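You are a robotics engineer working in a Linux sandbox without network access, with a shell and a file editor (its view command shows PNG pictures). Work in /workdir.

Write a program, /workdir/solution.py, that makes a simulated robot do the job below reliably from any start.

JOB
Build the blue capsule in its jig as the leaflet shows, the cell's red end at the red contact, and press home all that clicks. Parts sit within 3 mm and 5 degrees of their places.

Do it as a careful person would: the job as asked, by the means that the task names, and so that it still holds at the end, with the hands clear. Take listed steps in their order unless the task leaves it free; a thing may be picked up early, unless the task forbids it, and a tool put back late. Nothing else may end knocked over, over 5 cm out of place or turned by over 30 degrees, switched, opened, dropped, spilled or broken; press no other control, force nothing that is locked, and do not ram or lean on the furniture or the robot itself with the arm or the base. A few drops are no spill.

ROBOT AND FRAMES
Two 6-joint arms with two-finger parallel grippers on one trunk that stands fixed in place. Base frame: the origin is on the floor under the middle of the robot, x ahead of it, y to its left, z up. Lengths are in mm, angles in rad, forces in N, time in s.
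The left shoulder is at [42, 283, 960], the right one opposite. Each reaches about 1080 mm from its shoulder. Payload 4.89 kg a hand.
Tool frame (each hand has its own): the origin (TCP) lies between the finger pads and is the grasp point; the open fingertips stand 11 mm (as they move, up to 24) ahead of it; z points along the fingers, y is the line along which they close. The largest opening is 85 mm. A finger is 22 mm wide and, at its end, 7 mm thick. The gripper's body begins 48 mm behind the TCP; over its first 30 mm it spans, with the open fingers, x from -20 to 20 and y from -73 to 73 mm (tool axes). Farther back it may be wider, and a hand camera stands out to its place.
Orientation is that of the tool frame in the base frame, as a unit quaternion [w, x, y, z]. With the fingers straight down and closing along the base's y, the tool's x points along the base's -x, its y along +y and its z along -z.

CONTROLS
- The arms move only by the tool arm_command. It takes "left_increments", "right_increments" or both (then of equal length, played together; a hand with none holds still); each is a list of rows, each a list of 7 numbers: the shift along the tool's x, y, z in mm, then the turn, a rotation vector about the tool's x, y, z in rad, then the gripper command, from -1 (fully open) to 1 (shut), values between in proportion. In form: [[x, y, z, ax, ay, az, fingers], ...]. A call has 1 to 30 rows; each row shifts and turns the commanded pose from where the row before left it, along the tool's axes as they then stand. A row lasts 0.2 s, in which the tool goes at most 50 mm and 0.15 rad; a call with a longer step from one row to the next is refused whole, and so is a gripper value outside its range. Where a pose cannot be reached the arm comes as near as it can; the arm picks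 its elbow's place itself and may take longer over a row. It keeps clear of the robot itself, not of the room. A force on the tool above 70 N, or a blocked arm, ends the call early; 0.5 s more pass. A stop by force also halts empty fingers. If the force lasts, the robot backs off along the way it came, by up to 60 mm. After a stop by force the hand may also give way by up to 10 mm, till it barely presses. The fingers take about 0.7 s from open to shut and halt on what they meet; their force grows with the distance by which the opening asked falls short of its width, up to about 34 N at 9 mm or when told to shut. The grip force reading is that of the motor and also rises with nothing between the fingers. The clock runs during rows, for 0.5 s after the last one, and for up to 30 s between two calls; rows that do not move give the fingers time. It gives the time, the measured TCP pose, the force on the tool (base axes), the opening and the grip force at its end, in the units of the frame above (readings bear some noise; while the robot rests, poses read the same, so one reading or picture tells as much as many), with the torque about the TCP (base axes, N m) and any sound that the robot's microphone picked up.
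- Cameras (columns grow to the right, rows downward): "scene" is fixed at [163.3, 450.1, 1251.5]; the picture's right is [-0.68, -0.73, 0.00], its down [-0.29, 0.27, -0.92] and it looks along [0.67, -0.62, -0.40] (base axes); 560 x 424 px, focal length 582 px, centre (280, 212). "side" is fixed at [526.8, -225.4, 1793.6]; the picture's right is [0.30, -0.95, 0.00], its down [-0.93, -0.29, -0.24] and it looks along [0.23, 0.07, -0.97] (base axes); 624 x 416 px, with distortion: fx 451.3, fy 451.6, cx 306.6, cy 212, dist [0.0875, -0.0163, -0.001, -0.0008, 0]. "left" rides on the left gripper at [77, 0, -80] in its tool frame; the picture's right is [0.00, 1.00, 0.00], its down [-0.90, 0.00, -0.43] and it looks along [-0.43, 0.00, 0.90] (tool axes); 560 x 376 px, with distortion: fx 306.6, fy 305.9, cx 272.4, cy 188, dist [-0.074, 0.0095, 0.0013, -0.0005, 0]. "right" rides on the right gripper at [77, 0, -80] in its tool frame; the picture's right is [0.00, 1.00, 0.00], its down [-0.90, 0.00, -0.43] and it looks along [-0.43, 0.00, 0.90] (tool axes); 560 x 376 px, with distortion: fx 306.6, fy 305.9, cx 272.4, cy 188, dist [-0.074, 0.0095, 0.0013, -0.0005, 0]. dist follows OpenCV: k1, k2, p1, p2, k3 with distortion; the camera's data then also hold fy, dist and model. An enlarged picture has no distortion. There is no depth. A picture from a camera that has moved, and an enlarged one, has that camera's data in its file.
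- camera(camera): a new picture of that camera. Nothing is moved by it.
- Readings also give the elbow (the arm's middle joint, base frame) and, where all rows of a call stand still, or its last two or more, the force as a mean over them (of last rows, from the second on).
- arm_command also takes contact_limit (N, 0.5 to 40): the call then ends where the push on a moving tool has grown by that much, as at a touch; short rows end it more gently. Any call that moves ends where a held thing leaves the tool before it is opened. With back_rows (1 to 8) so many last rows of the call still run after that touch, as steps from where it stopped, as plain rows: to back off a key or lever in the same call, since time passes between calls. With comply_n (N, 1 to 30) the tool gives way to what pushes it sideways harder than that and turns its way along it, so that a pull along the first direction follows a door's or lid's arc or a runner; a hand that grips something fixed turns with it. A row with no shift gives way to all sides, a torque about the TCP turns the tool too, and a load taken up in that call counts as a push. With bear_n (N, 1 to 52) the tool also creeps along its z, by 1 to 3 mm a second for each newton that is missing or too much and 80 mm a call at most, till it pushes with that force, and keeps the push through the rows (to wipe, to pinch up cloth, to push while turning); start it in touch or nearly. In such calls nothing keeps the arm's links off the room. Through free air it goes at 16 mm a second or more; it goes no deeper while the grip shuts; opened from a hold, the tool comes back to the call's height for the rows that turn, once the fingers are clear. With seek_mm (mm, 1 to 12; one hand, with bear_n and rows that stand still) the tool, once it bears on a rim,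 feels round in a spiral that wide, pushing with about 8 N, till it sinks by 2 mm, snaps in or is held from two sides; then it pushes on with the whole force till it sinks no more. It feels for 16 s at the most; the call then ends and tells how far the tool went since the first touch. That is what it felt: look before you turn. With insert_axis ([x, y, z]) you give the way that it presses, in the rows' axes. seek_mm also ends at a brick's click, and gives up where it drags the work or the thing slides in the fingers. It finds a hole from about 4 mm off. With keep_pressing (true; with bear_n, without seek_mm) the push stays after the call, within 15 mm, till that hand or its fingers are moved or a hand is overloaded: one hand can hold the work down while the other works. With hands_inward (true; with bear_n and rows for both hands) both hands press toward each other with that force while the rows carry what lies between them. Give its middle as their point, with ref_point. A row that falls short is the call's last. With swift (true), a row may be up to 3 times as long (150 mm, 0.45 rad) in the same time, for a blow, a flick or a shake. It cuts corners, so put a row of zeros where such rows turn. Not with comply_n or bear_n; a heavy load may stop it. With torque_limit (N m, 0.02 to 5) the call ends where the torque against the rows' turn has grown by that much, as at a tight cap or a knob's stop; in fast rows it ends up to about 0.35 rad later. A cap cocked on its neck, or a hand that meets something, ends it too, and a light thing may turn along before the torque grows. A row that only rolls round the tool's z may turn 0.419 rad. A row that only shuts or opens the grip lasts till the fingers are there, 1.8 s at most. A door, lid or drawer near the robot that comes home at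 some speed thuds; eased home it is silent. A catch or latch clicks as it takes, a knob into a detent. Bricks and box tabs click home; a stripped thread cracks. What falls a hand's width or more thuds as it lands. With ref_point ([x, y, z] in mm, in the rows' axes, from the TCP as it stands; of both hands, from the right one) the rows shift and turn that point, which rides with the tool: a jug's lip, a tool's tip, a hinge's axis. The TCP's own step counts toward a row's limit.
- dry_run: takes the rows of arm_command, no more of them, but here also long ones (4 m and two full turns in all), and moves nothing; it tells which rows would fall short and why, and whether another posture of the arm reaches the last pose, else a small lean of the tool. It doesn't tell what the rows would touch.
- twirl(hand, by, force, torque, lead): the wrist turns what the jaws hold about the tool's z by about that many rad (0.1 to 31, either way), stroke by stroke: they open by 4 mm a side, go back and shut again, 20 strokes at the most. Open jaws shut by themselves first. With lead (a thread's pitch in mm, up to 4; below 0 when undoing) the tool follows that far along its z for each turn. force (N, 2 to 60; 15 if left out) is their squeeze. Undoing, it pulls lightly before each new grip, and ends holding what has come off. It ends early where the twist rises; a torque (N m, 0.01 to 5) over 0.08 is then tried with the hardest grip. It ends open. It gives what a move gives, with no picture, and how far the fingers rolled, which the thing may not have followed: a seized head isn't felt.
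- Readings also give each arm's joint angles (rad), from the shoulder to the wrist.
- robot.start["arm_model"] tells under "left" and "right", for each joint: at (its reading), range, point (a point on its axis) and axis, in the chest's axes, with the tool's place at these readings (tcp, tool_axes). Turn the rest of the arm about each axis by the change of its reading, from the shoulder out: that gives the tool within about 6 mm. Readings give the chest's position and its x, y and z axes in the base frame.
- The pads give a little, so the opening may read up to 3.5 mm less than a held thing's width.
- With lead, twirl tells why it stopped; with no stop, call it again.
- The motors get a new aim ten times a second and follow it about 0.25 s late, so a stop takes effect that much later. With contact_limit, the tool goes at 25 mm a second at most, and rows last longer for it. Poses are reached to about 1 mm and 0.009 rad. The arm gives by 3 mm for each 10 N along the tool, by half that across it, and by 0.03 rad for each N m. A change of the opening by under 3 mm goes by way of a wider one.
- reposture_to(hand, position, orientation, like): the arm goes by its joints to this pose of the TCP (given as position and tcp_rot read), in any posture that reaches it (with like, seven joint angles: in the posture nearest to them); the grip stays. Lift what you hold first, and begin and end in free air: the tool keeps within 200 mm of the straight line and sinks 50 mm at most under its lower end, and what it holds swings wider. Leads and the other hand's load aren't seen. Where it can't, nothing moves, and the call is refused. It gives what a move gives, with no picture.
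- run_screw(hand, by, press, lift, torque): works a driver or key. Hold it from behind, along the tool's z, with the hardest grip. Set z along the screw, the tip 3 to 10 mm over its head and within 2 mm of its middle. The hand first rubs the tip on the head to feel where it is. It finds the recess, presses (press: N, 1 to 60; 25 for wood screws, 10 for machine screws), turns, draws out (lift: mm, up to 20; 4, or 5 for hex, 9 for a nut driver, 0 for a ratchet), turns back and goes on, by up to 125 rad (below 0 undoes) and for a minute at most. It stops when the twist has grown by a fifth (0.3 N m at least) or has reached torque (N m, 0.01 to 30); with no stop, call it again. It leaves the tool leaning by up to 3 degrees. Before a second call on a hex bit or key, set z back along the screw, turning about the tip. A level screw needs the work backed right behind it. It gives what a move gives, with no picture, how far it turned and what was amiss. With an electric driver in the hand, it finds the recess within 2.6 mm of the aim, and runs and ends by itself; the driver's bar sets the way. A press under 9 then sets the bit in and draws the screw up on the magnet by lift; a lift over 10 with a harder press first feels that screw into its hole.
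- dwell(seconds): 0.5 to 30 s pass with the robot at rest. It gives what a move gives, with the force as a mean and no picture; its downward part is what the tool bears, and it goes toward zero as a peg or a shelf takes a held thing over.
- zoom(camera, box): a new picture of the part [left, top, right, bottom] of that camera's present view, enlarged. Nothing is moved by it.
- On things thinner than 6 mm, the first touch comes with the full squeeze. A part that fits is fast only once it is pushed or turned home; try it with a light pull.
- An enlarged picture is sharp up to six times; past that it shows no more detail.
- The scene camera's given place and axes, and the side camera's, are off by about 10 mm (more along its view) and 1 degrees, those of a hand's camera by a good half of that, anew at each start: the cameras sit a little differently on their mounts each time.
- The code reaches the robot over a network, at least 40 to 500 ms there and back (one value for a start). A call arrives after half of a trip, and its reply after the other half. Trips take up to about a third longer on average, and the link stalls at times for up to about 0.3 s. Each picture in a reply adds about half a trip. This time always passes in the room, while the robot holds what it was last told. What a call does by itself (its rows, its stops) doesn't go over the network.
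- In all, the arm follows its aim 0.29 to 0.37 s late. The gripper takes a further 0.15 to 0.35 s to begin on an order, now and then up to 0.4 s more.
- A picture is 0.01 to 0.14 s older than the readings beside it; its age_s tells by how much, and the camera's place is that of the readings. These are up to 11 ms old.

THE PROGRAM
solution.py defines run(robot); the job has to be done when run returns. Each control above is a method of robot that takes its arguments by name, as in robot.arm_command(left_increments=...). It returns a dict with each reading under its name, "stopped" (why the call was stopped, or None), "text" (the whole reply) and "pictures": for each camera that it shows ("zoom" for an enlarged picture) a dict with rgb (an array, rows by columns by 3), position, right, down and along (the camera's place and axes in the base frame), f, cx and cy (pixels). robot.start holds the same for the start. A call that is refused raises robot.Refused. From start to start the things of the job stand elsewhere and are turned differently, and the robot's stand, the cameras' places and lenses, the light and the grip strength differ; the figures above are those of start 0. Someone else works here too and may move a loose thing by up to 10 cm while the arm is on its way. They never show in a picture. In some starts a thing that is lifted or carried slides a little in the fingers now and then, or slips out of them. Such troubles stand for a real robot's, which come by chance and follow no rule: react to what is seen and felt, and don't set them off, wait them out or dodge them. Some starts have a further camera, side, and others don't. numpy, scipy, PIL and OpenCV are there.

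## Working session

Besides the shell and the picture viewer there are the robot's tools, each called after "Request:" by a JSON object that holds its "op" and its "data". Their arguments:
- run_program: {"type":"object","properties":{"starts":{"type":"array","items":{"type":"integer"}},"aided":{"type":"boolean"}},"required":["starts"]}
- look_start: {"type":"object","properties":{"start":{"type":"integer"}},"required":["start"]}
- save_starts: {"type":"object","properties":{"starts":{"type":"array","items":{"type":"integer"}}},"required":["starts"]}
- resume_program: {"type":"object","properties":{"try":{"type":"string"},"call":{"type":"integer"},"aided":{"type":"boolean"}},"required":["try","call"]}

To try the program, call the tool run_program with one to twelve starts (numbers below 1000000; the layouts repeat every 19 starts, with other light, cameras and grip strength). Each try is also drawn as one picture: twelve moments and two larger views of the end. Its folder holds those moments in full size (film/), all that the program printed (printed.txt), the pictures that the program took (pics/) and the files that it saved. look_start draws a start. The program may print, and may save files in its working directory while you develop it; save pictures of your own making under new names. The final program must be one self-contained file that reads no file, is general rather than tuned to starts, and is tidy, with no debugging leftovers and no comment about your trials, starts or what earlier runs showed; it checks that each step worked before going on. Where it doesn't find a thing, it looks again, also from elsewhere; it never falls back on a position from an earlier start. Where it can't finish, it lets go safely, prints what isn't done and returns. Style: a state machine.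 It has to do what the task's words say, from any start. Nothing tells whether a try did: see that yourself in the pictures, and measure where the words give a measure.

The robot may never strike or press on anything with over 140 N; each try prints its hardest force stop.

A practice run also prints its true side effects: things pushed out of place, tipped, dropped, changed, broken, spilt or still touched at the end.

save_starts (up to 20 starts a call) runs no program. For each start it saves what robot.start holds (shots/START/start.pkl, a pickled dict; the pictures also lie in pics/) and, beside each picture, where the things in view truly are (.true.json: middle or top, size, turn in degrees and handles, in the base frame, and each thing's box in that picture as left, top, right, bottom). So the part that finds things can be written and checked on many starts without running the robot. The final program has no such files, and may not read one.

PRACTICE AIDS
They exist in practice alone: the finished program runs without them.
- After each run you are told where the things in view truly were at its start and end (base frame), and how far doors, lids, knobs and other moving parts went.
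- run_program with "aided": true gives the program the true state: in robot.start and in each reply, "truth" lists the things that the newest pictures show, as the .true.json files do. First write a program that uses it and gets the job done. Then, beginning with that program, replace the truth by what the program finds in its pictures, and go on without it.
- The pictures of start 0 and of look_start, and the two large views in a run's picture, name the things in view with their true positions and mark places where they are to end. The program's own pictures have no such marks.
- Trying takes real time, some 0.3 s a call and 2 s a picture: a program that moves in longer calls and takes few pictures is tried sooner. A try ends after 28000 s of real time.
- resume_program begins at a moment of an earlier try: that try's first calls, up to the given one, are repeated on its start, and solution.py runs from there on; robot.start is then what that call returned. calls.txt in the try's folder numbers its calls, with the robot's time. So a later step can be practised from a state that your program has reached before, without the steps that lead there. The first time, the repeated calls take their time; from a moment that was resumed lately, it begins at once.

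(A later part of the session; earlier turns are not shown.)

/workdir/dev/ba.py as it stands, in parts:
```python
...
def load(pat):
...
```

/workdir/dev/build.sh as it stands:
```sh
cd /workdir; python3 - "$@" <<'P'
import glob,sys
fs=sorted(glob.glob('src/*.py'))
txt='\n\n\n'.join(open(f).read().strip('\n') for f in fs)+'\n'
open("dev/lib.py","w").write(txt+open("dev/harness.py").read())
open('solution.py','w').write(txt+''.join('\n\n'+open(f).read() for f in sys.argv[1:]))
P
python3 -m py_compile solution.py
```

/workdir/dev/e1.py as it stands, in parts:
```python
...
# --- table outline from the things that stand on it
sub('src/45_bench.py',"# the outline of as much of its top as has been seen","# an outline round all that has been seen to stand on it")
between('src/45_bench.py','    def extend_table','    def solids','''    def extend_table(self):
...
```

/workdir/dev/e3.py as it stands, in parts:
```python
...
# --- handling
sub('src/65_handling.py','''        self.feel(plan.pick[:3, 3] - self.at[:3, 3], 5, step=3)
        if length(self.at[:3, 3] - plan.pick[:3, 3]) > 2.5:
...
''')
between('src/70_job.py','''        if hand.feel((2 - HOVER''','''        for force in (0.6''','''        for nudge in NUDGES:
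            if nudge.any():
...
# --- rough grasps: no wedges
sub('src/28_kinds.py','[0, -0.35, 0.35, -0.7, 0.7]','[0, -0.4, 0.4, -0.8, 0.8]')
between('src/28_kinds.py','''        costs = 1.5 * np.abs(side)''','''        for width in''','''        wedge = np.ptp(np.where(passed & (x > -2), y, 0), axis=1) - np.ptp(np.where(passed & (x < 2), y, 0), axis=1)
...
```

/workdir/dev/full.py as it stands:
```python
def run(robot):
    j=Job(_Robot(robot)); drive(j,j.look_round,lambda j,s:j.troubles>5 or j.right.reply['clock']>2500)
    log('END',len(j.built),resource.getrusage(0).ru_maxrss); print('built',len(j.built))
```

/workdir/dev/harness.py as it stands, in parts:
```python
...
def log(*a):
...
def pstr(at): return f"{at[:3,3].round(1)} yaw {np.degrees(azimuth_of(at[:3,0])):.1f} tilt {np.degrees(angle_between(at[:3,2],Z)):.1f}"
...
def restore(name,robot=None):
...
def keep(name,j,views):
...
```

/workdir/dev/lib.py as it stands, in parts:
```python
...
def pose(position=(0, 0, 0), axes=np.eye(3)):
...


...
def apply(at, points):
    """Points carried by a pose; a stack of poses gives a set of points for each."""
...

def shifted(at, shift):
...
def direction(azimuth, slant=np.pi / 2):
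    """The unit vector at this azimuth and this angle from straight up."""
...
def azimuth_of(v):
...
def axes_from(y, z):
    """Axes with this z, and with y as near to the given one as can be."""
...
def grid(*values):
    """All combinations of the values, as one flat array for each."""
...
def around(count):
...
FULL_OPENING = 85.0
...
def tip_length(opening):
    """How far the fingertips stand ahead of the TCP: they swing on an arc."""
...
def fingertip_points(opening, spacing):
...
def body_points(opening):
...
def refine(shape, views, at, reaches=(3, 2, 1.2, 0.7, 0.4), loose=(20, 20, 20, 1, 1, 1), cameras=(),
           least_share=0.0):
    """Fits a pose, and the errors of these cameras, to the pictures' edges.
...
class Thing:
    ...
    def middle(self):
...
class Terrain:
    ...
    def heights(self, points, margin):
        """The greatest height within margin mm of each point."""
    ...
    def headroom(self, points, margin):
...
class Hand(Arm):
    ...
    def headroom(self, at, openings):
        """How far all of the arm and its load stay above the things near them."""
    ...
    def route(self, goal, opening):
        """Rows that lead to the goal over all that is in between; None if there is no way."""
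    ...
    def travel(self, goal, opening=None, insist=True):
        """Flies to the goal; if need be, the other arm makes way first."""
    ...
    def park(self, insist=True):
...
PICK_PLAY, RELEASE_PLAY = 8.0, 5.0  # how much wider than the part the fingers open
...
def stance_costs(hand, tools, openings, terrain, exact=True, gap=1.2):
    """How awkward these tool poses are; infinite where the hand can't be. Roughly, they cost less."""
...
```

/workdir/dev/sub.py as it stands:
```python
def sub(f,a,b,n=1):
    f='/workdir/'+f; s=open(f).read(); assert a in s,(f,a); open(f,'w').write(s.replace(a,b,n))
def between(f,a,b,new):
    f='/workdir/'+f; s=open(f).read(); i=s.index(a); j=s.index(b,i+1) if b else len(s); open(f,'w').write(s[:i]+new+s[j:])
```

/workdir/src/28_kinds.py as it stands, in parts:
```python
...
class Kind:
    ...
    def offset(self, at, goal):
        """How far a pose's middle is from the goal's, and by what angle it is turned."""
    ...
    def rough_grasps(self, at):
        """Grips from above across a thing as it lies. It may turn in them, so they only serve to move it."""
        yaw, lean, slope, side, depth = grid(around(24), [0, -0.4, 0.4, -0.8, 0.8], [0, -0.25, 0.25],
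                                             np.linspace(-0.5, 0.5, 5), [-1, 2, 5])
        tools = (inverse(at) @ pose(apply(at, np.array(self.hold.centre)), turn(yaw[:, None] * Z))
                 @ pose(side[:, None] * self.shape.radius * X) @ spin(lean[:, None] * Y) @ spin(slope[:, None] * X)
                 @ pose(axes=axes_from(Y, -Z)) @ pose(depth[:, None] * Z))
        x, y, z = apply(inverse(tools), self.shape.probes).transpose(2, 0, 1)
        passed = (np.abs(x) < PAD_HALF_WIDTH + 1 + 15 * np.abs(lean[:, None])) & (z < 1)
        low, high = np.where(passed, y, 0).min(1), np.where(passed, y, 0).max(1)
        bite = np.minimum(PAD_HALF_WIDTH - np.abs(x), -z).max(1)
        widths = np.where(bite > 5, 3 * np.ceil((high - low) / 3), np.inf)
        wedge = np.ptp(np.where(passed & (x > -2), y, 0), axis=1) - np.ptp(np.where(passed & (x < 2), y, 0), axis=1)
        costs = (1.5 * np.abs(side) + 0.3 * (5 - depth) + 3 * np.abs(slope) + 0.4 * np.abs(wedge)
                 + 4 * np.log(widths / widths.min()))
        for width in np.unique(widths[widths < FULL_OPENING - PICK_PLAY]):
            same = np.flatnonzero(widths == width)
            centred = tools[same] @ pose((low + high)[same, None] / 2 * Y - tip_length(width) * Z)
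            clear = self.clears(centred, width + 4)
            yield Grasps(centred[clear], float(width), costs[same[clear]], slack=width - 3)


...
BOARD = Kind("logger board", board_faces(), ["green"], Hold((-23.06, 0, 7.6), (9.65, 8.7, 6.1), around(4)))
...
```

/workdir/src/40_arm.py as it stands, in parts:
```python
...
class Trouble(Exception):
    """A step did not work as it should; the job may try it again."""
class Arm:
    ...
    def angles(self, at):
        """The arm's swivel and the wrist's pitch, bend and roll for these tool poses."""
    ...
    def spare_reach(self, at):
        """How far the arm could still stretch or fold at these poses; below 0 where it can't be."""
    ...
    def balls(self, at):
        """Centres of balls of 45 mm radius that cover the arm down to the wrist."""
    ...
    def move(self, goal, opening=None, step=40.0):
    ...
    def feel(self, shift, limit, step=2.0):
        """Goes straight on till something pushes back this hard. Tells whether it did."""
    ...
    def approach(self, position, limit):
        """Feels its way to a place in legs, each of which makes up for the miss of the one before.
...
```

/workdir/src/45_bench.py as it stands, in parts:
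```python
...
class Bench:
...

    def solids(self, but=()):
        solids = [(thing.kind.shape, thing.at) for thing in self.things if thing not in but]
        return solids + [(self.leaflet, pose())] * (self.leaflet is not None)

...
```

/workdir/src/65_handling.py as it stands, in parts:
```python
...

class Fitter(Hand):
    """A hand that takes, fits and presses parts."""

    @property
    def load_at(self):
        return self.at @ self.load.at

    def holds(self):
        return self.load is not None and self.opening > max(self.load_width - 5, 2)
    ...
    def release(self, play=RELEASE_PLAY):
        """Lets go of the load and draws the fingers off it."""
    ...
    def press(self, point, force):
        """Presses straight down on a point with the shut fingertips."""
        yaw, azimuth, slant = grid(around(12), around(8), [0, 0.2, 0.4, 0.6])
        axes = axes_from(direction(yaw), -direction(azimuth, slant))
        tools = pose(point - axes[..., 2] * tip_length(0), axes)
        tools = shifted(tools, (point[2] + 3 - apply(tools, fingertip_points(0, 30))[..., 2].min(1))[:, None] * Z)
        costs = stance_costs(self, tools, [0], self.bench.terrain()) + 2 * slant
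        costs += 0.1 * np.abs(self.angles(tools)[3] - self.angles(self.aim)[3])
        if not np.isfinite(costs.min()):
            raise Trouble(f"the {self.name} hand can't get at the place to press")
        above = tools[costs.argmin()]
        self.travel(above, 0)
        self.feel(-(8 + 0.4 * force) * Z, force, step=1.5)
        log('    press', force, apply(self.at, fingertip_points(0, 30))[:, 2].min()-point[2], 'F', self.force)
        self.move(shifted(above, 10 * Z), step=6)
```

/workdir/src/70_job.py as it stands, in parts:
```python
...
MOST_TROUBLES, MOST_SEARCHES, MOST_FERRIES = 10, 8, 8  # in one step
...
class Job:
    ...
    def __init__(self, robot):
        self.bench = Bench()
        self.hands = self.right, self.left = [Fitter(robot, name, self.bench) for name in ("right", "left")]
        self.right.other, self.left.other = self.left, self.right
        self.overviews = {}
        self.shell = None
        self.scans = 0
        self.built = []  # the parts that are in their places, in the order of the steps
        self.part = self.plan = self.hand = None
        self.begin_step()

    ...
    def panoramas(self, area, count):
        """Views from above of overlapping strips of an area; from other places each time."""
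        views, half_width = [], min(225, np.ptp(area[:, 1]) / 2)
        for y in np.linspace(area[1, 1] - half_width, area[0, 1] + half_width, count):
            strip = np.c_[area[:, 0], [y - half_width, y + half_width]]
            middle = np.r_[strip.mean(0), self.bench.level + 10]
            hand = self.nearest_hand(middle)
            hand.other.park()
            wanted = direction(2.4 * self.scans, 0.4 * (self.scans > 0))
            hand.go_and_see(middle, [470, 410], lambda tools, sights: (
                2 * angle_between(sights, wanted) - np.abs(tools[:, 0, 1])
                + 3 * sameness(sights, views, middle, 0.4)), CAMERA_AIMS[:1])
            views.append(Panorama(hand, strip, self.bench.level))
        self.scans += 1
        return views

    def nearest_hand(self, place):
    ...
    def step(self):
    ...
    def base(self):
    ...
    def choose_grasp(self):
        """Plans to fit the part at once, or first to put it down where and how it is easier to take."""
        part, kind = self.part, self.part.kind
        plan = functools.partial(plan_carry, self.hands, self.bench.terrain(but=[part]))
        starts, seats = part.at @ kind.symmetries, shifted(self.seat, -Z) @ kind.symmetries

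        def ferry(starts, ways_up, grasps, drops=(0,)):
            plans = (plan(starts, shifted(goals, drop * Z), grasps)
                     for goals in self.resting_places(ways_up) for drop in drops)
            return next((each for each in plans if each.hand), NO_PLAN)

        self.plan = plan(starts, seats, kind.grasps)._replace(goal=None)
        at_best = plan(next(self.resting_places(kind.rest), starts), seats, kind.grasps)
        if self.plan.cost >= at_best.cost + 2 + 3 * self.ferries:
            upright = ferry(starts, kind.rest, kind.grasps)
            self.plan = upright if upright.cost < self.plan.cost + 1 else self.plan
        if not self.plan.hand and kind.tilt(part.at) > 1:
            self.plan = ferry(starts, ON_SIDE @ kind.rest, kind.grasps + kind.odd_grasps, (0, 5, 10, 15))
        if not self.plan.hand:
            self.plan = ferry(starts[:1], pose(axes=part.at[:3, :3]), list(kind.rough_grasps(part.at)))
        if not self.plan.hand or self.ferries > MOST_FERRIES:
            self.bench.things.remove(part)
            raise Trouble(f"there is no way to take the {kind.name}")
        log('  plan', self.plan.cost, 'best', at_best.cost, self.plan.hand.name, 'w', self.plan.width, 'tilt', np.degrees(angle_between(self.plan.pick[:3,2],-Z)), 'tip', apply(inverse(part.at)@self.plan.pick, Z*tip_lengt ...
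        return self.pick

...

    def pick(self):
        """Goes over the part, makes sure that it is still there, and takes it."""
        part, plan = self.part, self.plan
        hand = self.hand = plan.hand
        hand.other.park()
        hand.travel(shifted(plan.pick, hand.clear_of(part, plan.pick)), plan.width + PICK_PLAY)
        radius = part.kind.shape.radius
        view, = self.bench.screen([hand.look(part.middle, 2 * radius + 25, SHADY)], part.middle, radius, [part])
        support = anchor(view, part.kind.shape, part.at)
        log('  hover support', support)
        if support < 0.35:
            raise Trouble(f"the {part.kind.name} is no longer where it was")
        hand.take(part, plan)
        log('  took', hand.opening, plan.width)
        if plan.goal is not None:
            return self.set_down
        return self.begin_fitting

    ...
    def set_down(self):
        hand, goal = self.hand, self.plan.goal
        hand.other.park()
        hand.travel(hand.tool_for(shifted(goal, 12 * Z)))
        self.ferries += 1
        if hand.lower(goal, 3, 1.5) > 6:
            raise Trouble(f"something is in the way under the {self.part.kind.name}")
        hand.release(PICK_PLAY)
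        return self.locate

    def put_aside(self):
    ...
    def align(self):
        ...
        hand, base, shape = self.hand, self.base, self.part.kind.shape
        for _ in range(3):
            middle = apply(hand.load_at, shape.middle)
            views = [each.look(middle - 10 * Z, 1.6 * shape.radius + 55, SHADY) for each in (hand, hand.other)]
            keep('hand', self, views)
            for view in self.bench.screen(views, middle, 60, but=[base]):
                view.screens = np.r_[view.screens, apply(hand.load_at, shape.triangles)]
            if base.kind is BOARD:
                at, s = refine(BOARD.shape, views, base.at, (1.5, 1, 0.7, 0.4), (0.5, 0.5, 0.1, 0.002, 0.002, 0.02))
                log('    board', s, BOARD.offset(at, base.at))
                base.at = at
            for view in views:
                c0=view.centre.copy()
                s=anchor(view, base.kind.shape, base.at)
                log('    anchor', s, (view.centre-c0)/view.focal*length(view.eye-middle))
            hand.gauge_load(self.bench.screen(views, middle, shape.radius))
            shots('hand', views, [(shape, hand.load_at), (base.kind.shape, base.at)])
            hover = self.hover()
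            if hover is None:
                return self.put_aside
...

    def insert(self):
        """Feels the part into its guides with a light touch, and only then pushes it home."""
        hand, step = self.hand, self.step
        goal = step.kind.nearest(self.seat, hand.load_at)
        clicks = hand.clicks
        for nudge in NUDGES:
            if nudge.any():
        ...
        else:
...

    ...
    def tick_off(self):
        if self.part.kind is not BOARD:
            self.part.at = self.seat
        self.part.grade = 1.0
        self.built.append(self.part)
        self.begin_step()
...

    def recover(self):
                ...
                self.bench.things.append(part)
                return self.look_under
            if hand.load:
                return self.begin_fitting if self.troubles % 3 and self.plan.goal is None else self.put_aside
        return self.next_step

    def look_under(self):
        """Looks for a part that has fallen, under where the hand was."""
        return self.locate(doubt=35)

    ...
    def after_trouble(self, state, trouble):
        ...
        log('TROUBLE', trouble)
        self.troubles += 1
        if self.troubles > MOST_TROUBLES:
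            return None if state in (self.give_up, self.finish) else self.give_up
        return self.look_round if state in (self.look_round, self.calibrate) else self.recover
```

```bash
cd /workdir && export OMP_NUM_THREADS=1; grep -h '    board' runs/020_*/log.txt | sed -E 's/([0-9]\.[0-9]{3})[0-9]+/\1/g; s/  +/ /g' | cut -c1-90 | awk '{print $3}' | sort | tr '\n' ' '
cat > dev/e4.py <<'P'
from sub import *
J='src/70_job.py'
sub(J,'''                at, s = refine(BOARD.shape, views, base.at, (1.5, 1, 0.7, 0.4), (0.5, 0.5, 0.1, 0.002, 0.002, 0.02))
                log('    board', s, BOARD.offset(at, base.at))
                base.at = at
''','''                self.gauge_board(views)
''')
sub(J,'''    def insert(self):
''','''    def gauge_board(self, views):
        """The board has some play on its pegs. If it has left them, its step is to be done again."""
        board = self.base
        at, support = refine(BOARD.shape, views, board.at, (1.5, 1, 0.7, 0.4), (0.5, 0.5, 0.1, 0.002, 0.002, 0.02))
        log('    board', support, BOARD.offset(at, board.at))
        if support < 0.45:
            del self.built[self.built.index(board):]
            raise Trouble("the logger board is not seen on its pegs")
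        board.at = at

    def insert(self):
''')
sub(J,'''        if self.part.kind is not BOARD:
            self.part.at = self.seat
        self.part.grade = 1.0
''','''        self.part.at, self.part.grade = self.seat, 1.0
''')
sub(J,'''        hand.release(PICK_PLAY)
        return self.locate
''','''        hand.release(PICK_PLAY)
        return self.locate if self.part.kind is self.step.kind else self.next_step
''')
sub(J,'''                return self.begin_fitting if self.troubles % 3 and self.plan.goal is None else self.put_aside
''','''                due = hand.load.kind is self.step.kind and self.plan.goal is None
                return self.begin_fitting if due and self.troubles % 3 else self.put_aside
''')
sub(J,'''        self.troubles += 1
        if self.troubles > MOST_TROUBLES:
''','''        self.troubles += 1
        self.all_troubles += 1
        if self.troubles > MOST_TROUBLES or self.all_troubles > 4 * MOST_TROUBLES:
''')
sub(J,"        self.scans = 0\n","        self.scans = self.all_troubles = 0\n")
sub(J,'''        if not self.plan.hand or self.ferries > MOST_FERRIES:
            self.bench.things.remove(part)
            raise Trouble(f"there is no way to take the {kind.name}")
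''','''        if not self.plan.hand:
            return self.draw_near
''')
sub(J,'''        part, kind = self.part, self.part.kind
        plan = functools''','''        part, kind = self.part, self.part.kind
        if self.ferries > MOST_FERRIES:
            return self.give_up
        plan = functools''')
sub(J,'''    def pick(self):
''','''    def draw_near(self):
        """Slides a part that can't be gripped where it lies."""
        hand = self.nearest_hand(self.part.middle)
        hand.other.park()
        self.ferries += 1
        hand.rake(self.part)
        return self.look_again

    def pick(self):
''')
sub(J,'''    def look_under(self):
        """Looks for a part that has fallen, under where the hand was."""
''','''    def look_again(self):
        """Looks for a part that has fallen or slid, round where it should have come to rest."""
''')
sub(J,"return self.look_under","return self.look_again")
sub(J,'''        self.scans += 1
''','''        self.scans += 1
        keep('pan', self, views)
''')
K='src/28_kinds.py'
sub(K,"widths[widths < FULL_OPENING - PICK_PLAY]","widths[widths < 55]")
H='src/65_handling.py'
sub(H,'''class Fitter(Hand):''','''RAKE_STROKE = 80.0


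def poking(points, axes):
    """Tool poses with these axes at which the shut fingertips stand 3 mm over these points."""
    tools = pose(points - axes[..., 2] * tip_length(0), axes)
    return shifted(tools, (points[..., 2] + 3 - apply(tools, fingertip_points(0, 30))[..., 2].min(1))[:, None] * Z)


class Fitter(Hand):''')
sub(H,'''        axes = axes_from(direction(yaw), -direction(azimuth, slant))
        tools = pose(point - axes[..., 2] * tip_length(0), axes)
        tools = shifted(tools, (point[2] + 3 - apply(tools, fingertip_points(0, 30))[..., 2].min(1))[:, None] * Z)
''','''        tools = poking(point, axes_from(direction(yaw), -direction(azimuth, slant)))
''')
open('/workdir/'+H,'a').write('''
    def rake(self, thing):
        """Slides a thing along a clear way, best toward the robot, with the shut fingertips behind it."""
        outward = azimuth_of(thing.middle - self.base)
        heading, slant, behind = grid(around(16), [0, 0.4, 0.7, 1], np.arange(10, thing.kind.shape.radius + 50, 4))
        ways = direction(heading + outward)
        tools = poking(np.r_[thing.middle[:2], thing.lowest] - behind[:, None] * ways,
                       axes_from(direction(outward + np.pi / 2), direction(outward, np.pi - slant)))
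        costs = stance_costs(self, tools, [0], self.bench.terrain()) + 0.05 * behind + 4 * np.cos(heading)
        terrain, spread = self.bench.terrain(but=[thing]), apply(thing.at, thing.kind.shape.probes[::4])
        for stroke in np.linspace(0.25, 1, 4) * RAKE_STROKE:
            costs += stance_costs(self, shifted(tools, stroke * ways), [0], terrain) / 4
            costs[terrain.heights(spread + stroke * ways[:, None], 4).max(1) > thing.lowest + 3] = np.inf
        if not np.isfinite(costs.min()):
            self.bench.things.remove(thing)
            raise Trouble(f"there is no way to take the {thing.kind.name}")
        tool, way = tools[costs.argmin()], ways[costs.argmin()]
        log('  rake', costs.min(), way, behind[costs.argmin()], slant[costs.argmin()])
        self.travel(shifted(tool, 30 * Z), 0)
        if self.approach(tool[:3, 3], 4):
            self.feel(RAKE_STROKE * way, 6, step=5)
            thing.at = shifted(thing.at, way * max(way @ (self.at - tool)[:3, 3] - 8, 0))
        self.move(shifted(self.aim, 30 * Z - 5 * way), step=6)
''')
P
cd dev && python3 e4.py && cd .. && bash dev/build.sh dev/harness.py dev/full.py && cat > dev/t16.py <<'P'
from dt import *
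lib.log=lambda *a: print(*[f'{x:.2f}' if isinstance(x,float) else x for x in a])
j,s=restore('runs/020_start100/s0457.pkl'); j.ferries=0
print(j.choose_grasp().__name__)
h=j.right; h.travel=lambda *a,**k: (print(pstr(a[0]),h.angles(a[0]), h.route(a[0],0) is not None),sys.exit())
h.rake(j.part)
P
python3 dev/t16.py
```

```text
0.27 0.60 0.68 0.70 0.70 0.71 0.72 0.74 0.75 0.76 0.82 0.86 0.87 0.88 0.89 0.89 draw_near
  rake 6.09 [ 0.387 -0.922  0.   ] 66.00 0.40
[1029.54 -354.72  798.17] yaw -179.74 tilt 157.08 (np.float64(-0.07920594321604396), np.float64(-0.3987421393350502), np.float64(0.03258186091502929), np.float64(-0.07716719183476016)) True
```

```bash
cd /workdir && export OMP_NUM_THREADS=1; cat > dev/e5.py <<'P'
from sub import *
H='src/65_handling.py'
sub(H,'''RAKE_STROKE = 80.0


''','')
between(H,"        costs = stance_costs(self, tools, [0], self.bench.terrain()) + 0.05 * behind",None,'''        costs = stance_costs(self, tools, [0], bench.terrain()) + 0.05 * behind
        terrain, spread = bench.terrain(but=[thing]), apply(thing.at, thing.kind.shape.probes[::3])
        strokes, free = np.zeros(len(tools)), np.flatnonzero(np.isfinite(costs))
        for stroke in range(10, 81, 10):
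            shifts = stroke * ways[free]
            free = free[np.isfinite(stance_costs(self, shifted(tools[free], shifts), [0], terrain))
                        & (terrain.heights(spread + shifts[:, None], 8).max(1) < thing.lowest + 3)
                        & bench.bears(thing.middle + shifts)]
            strokes[free] = stroke
        costs += np.where(strokes >= 30, (4 * np.cos(heading) - 1) * strokes / 80, np.inf)
        if not np.isfinite(costs.min()):
            bench.things.remove(thing)
            raise Trouble(f"there is no way to take the {thing.kind.name}")
        tool, way, stroke = (each[costs.argmin()] for each in (tools, ways, strokes))
        log('  rake', costs.min(), way, stroke, behind[costs.argmin()], slant[costs.argmin()])
        self.travel(shifted(tool, 30 * Z), 0)
        if self.approach(tool[:3, 3], 4):
            self.feel(stroke * way, 6, step=5)
            thing.at = shifted(thing.at, way * max(way @ (self.at - tool)[:3, 3] - 8, 0))
        self.move(shifted(self.aim, 30 * Z - 5 * way), step=6)
''')
sub(H,"        outward = azimuth_of(thing.middle - self.base)\n","        bench, outward = self.bench, azimuth_of(thing.middle - self.base)\n")
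sub('src/45_bench.py','''    def solids(''','''    def bears(self, points):
        """Which of these points are known to lie over the table."""
        return np.array([cv2.pointPolygonTest(self.table, (x, y), False) > 0 for x, y, _ in points], bool)

    def solids(''')
P
cd dev && python3 e5.py && cd .. && bash dev/build.sh dev/harness.py dev/full.py && python3 dev/t16.py
```

```text
draw_near
  rake 3.69 [ 0.71  -0.704  0.   ] 30.00 50.00 0.40
[1019.56 -380.38  798.17] yaw -179.74 tilt 157.08 (np.float64(-0.10996070816753786), np.float64(-0.39764881766516075), np.float64(0.044507994804345544), np.float64(-0.10553667711875434)) True
```

```bash
cd /workdir && export OMP_NUM_THREADS=1; cat > dev/t17.py <<'P'
from dt import *
j,s=restore('runs/020_start100/s0457.pkl'); self=j.right; thing=j.part; bench=j.bench
print(bench.table); print([(t.kind.name,t.middle.round()) for t in bench.things if t not in j.built]); print(bench.leaflet.corners)
outward=azimuth_of(thing.middle-self.base)
heading, slant, behind = grid([np.pi], [0.7, 0.85,1,1.1], np.arange(35, 70, 5))
ways = direction(heading + outward)
tools = poking(np.r_[thing.middle[:2], thing.lowest] - behind[:, None] * ways, axes_from(direction(outward + np.pi / 2), direction(outward, np.pi - slant)))
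T=bench.terrain()
print(np.c_[slant,behind,stance_costs(self,tools,[0],T),self.spare_reach(shifted(tools,30*Z)),T.headroom(apply(tools,fingertip_points(0,3.3)),1),T.headroom(apply(tools,body_points(0)),12),T.headroom(self.balls(tools),45)].round(1))
P
python3 dev/t17.py
```

```text
[[1132.478 -339.305]
 [1132.329 -334.652]
 [1027.422  126.049]
 [ 886.296  245.126]
 [ 886.047  245.239]
 [ 885.446  245.473]
 [ 884.514  245.818]
 [ 883.289  246.26 ]
 [ 881.816  246.783]
 [ 880.153  247.366]
 [ 878.364  247.988]
 [ 876.517  248.623]
 [ 874.684  249.249]
 [ 872.934  249.841]
 [ 871.335  250.375]
 [ 869.949  250.832]
 [ 868.828  251.194]
 [ 868.017  251.447]
 [ 867.545  251.582]
 [ 867.431  251.592]
 [ 866.158  250.972]
 [ 700.787 -118.995]
 [ 752.214 -491.099]
 [ 752.266 -491.255]
 [ 854.969 -578.313]
 [ 928.734 -584.196]
 [1048.844 -506.381]
 [1052.609 -503.642]
 [1055.767 -500.221]
 [1055.856 -500.096]
 [1058.286 -496.124]
 [1130.075 -348.255]
 [1131.717 -343.898]]
[('lower shell', array([ 907., -195.,  771.])), ('jig', array([ 907., -195.,  752.])), ('kitting block', array([910.,  76., 749.])), ('kitting block', array([ 828., -422.,  749.])), ('upper shell', array([1064., -416.,  752.])), ('push pin', array([ 969., -376.,  753.])), ('push pin', array([ 781., -219.,  752.])), ('rubber bung', array([ 773., -275.,  748.]))]
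[[1081.14  -313.858  739.928]
 [1086.082  166.153  739.928]
 [1248.788 -315.584 1031.355]
 [1253.73   164.427 1031.355]]
[[  0.7  35.    inf  31.2 -23.2   0.5  97.5]
 [  0.7  40.    inf  26.1 -21.7   0.5  97.5]
 [  0.7  45.    inf  21.  -16.3   0.5  97.5]
 [  0.7  50.    inf  16.  -10.9   0.5  97.4]
 [  0.7  55.    inf  10.9  -4.5   0.6  97.4]
 [  0.7  60.    inf   5.9   1.3   0.6  97.4]
 [  0.7  65.    inf   0.8   1.8   0.6  97.4]
 [  0.8  35.    inf  46.6 -23.   -4.2  74. ]
 [  0.8  40.    inf  41.6 -21.1  -4.2  73.9]
 [  0.8  45.    inf  36.5 -16.5  -4.2  73.9]
 [  0.8  50.    inf  31.5 -12.2  -4.1  73.9]
 [  0.8  55.    inf  26.5  -8.2  -4.1  73.9]
 [  0.8  60.    inf  21.4  -2.4  -4.1  73.8]
 [  0.8  65.    inf  16.4   1.8  -4.1  73.8]
 [  1.   35.    inf  53.7 -22.8 -12.1  31.7]
 [  1.   40.    inf  48.7 -20.4 -12.1  31.7]
 [  1.   45.    inf  43.7 -17.  -12.1  31.7]
 [  1.   50.    inf  38.7 -14.2 -12.1  31.7]
 [  1.   55.    inf  33.7 -10.9 -12.1  31.6]
 [  1.   60.    inf  28.7  -7.1 -12.1  31.6]
 [  1.   65.    inf  23.6  -0.1 -12.1  31.6]
 [  1.1  35.    inf  53.5 -22.7 -24.8   2.9]
 [  1.1  40.    inf  48.6 -19.9 -24.8   2.9]
 [  1.1  45.    inf  43.6 -17.5 -24.8   2.9]
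 [  1.1  50.    inf  38.6 -14.8 -24.8   2.8]
 [  1.1  55.    inf  33.6 -12.8 -24.8   2.8]
 [  1.1  60.    inf  28.6  -9.9 -24.8   2.8]
 [  1.1  65.    inf  23.6  -2.1 -24.8   2.8]]
```

```bash
cd /workdir && export OMP_NUM_THREADS=1; cat > dev/e6.py <<'P'
from sub import *
H='src/65_handling.py'
between(H,"        heading, slant, behind = grid(","        costs = stance_costs(self, tools, [0], bench.terrain()) + 0.05 * behind",'''        radius = thing.kind.shape.radius
        heading, slant, behind, side = grid(np.linspace(-1.5, 1.5, 9), [0, 0.4, 0.6, 0.8], np.arange(10, radius + 50, 4),
                                            [0, -0.3 * radius, 0.3 * radius])
        ways = -direction(outward + heading)
        middle = thing.middle - 0.3 * (thing.middle[2] - thing.lowest) * Z
        tools = poking(middle - behind[:, None] * ways + side[:, None] * np.cross(Z, ways),
                       axes_from(direction(outward + np.pi / 2), direction(outward, np.pi - slant)))
''')
sub(H,"+ 0.05 * behind","+ 0.05 * behind + 0.02 * np.abs(side)")
sub(H,"(4 * np.cos(heading) - 1) * strokes / 80","-(1 + 4 * np.cos(heading)) * strokes / 80")
P
cd dev && python3 e6.py && cd .. && bash dev/build.sh dev/harness.py dev/full.py && time python3 dev/t16.py
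```

```text
draw_near
  rake -0.34 [-0.929 -0.37  -0.   ] 80.00 46.00 0.80
[1101.14 -426.7   805.79] yaw -179.74 tilt 134.16 (np.float64(-0.16361609947820607), np.float64(-0.7928986710365702), np.float64(0.12035410370202415), np.float64(-0.11772910731384019)) True
real	0m1.641s
user	0m1.381s
sys	0m0.207s
```

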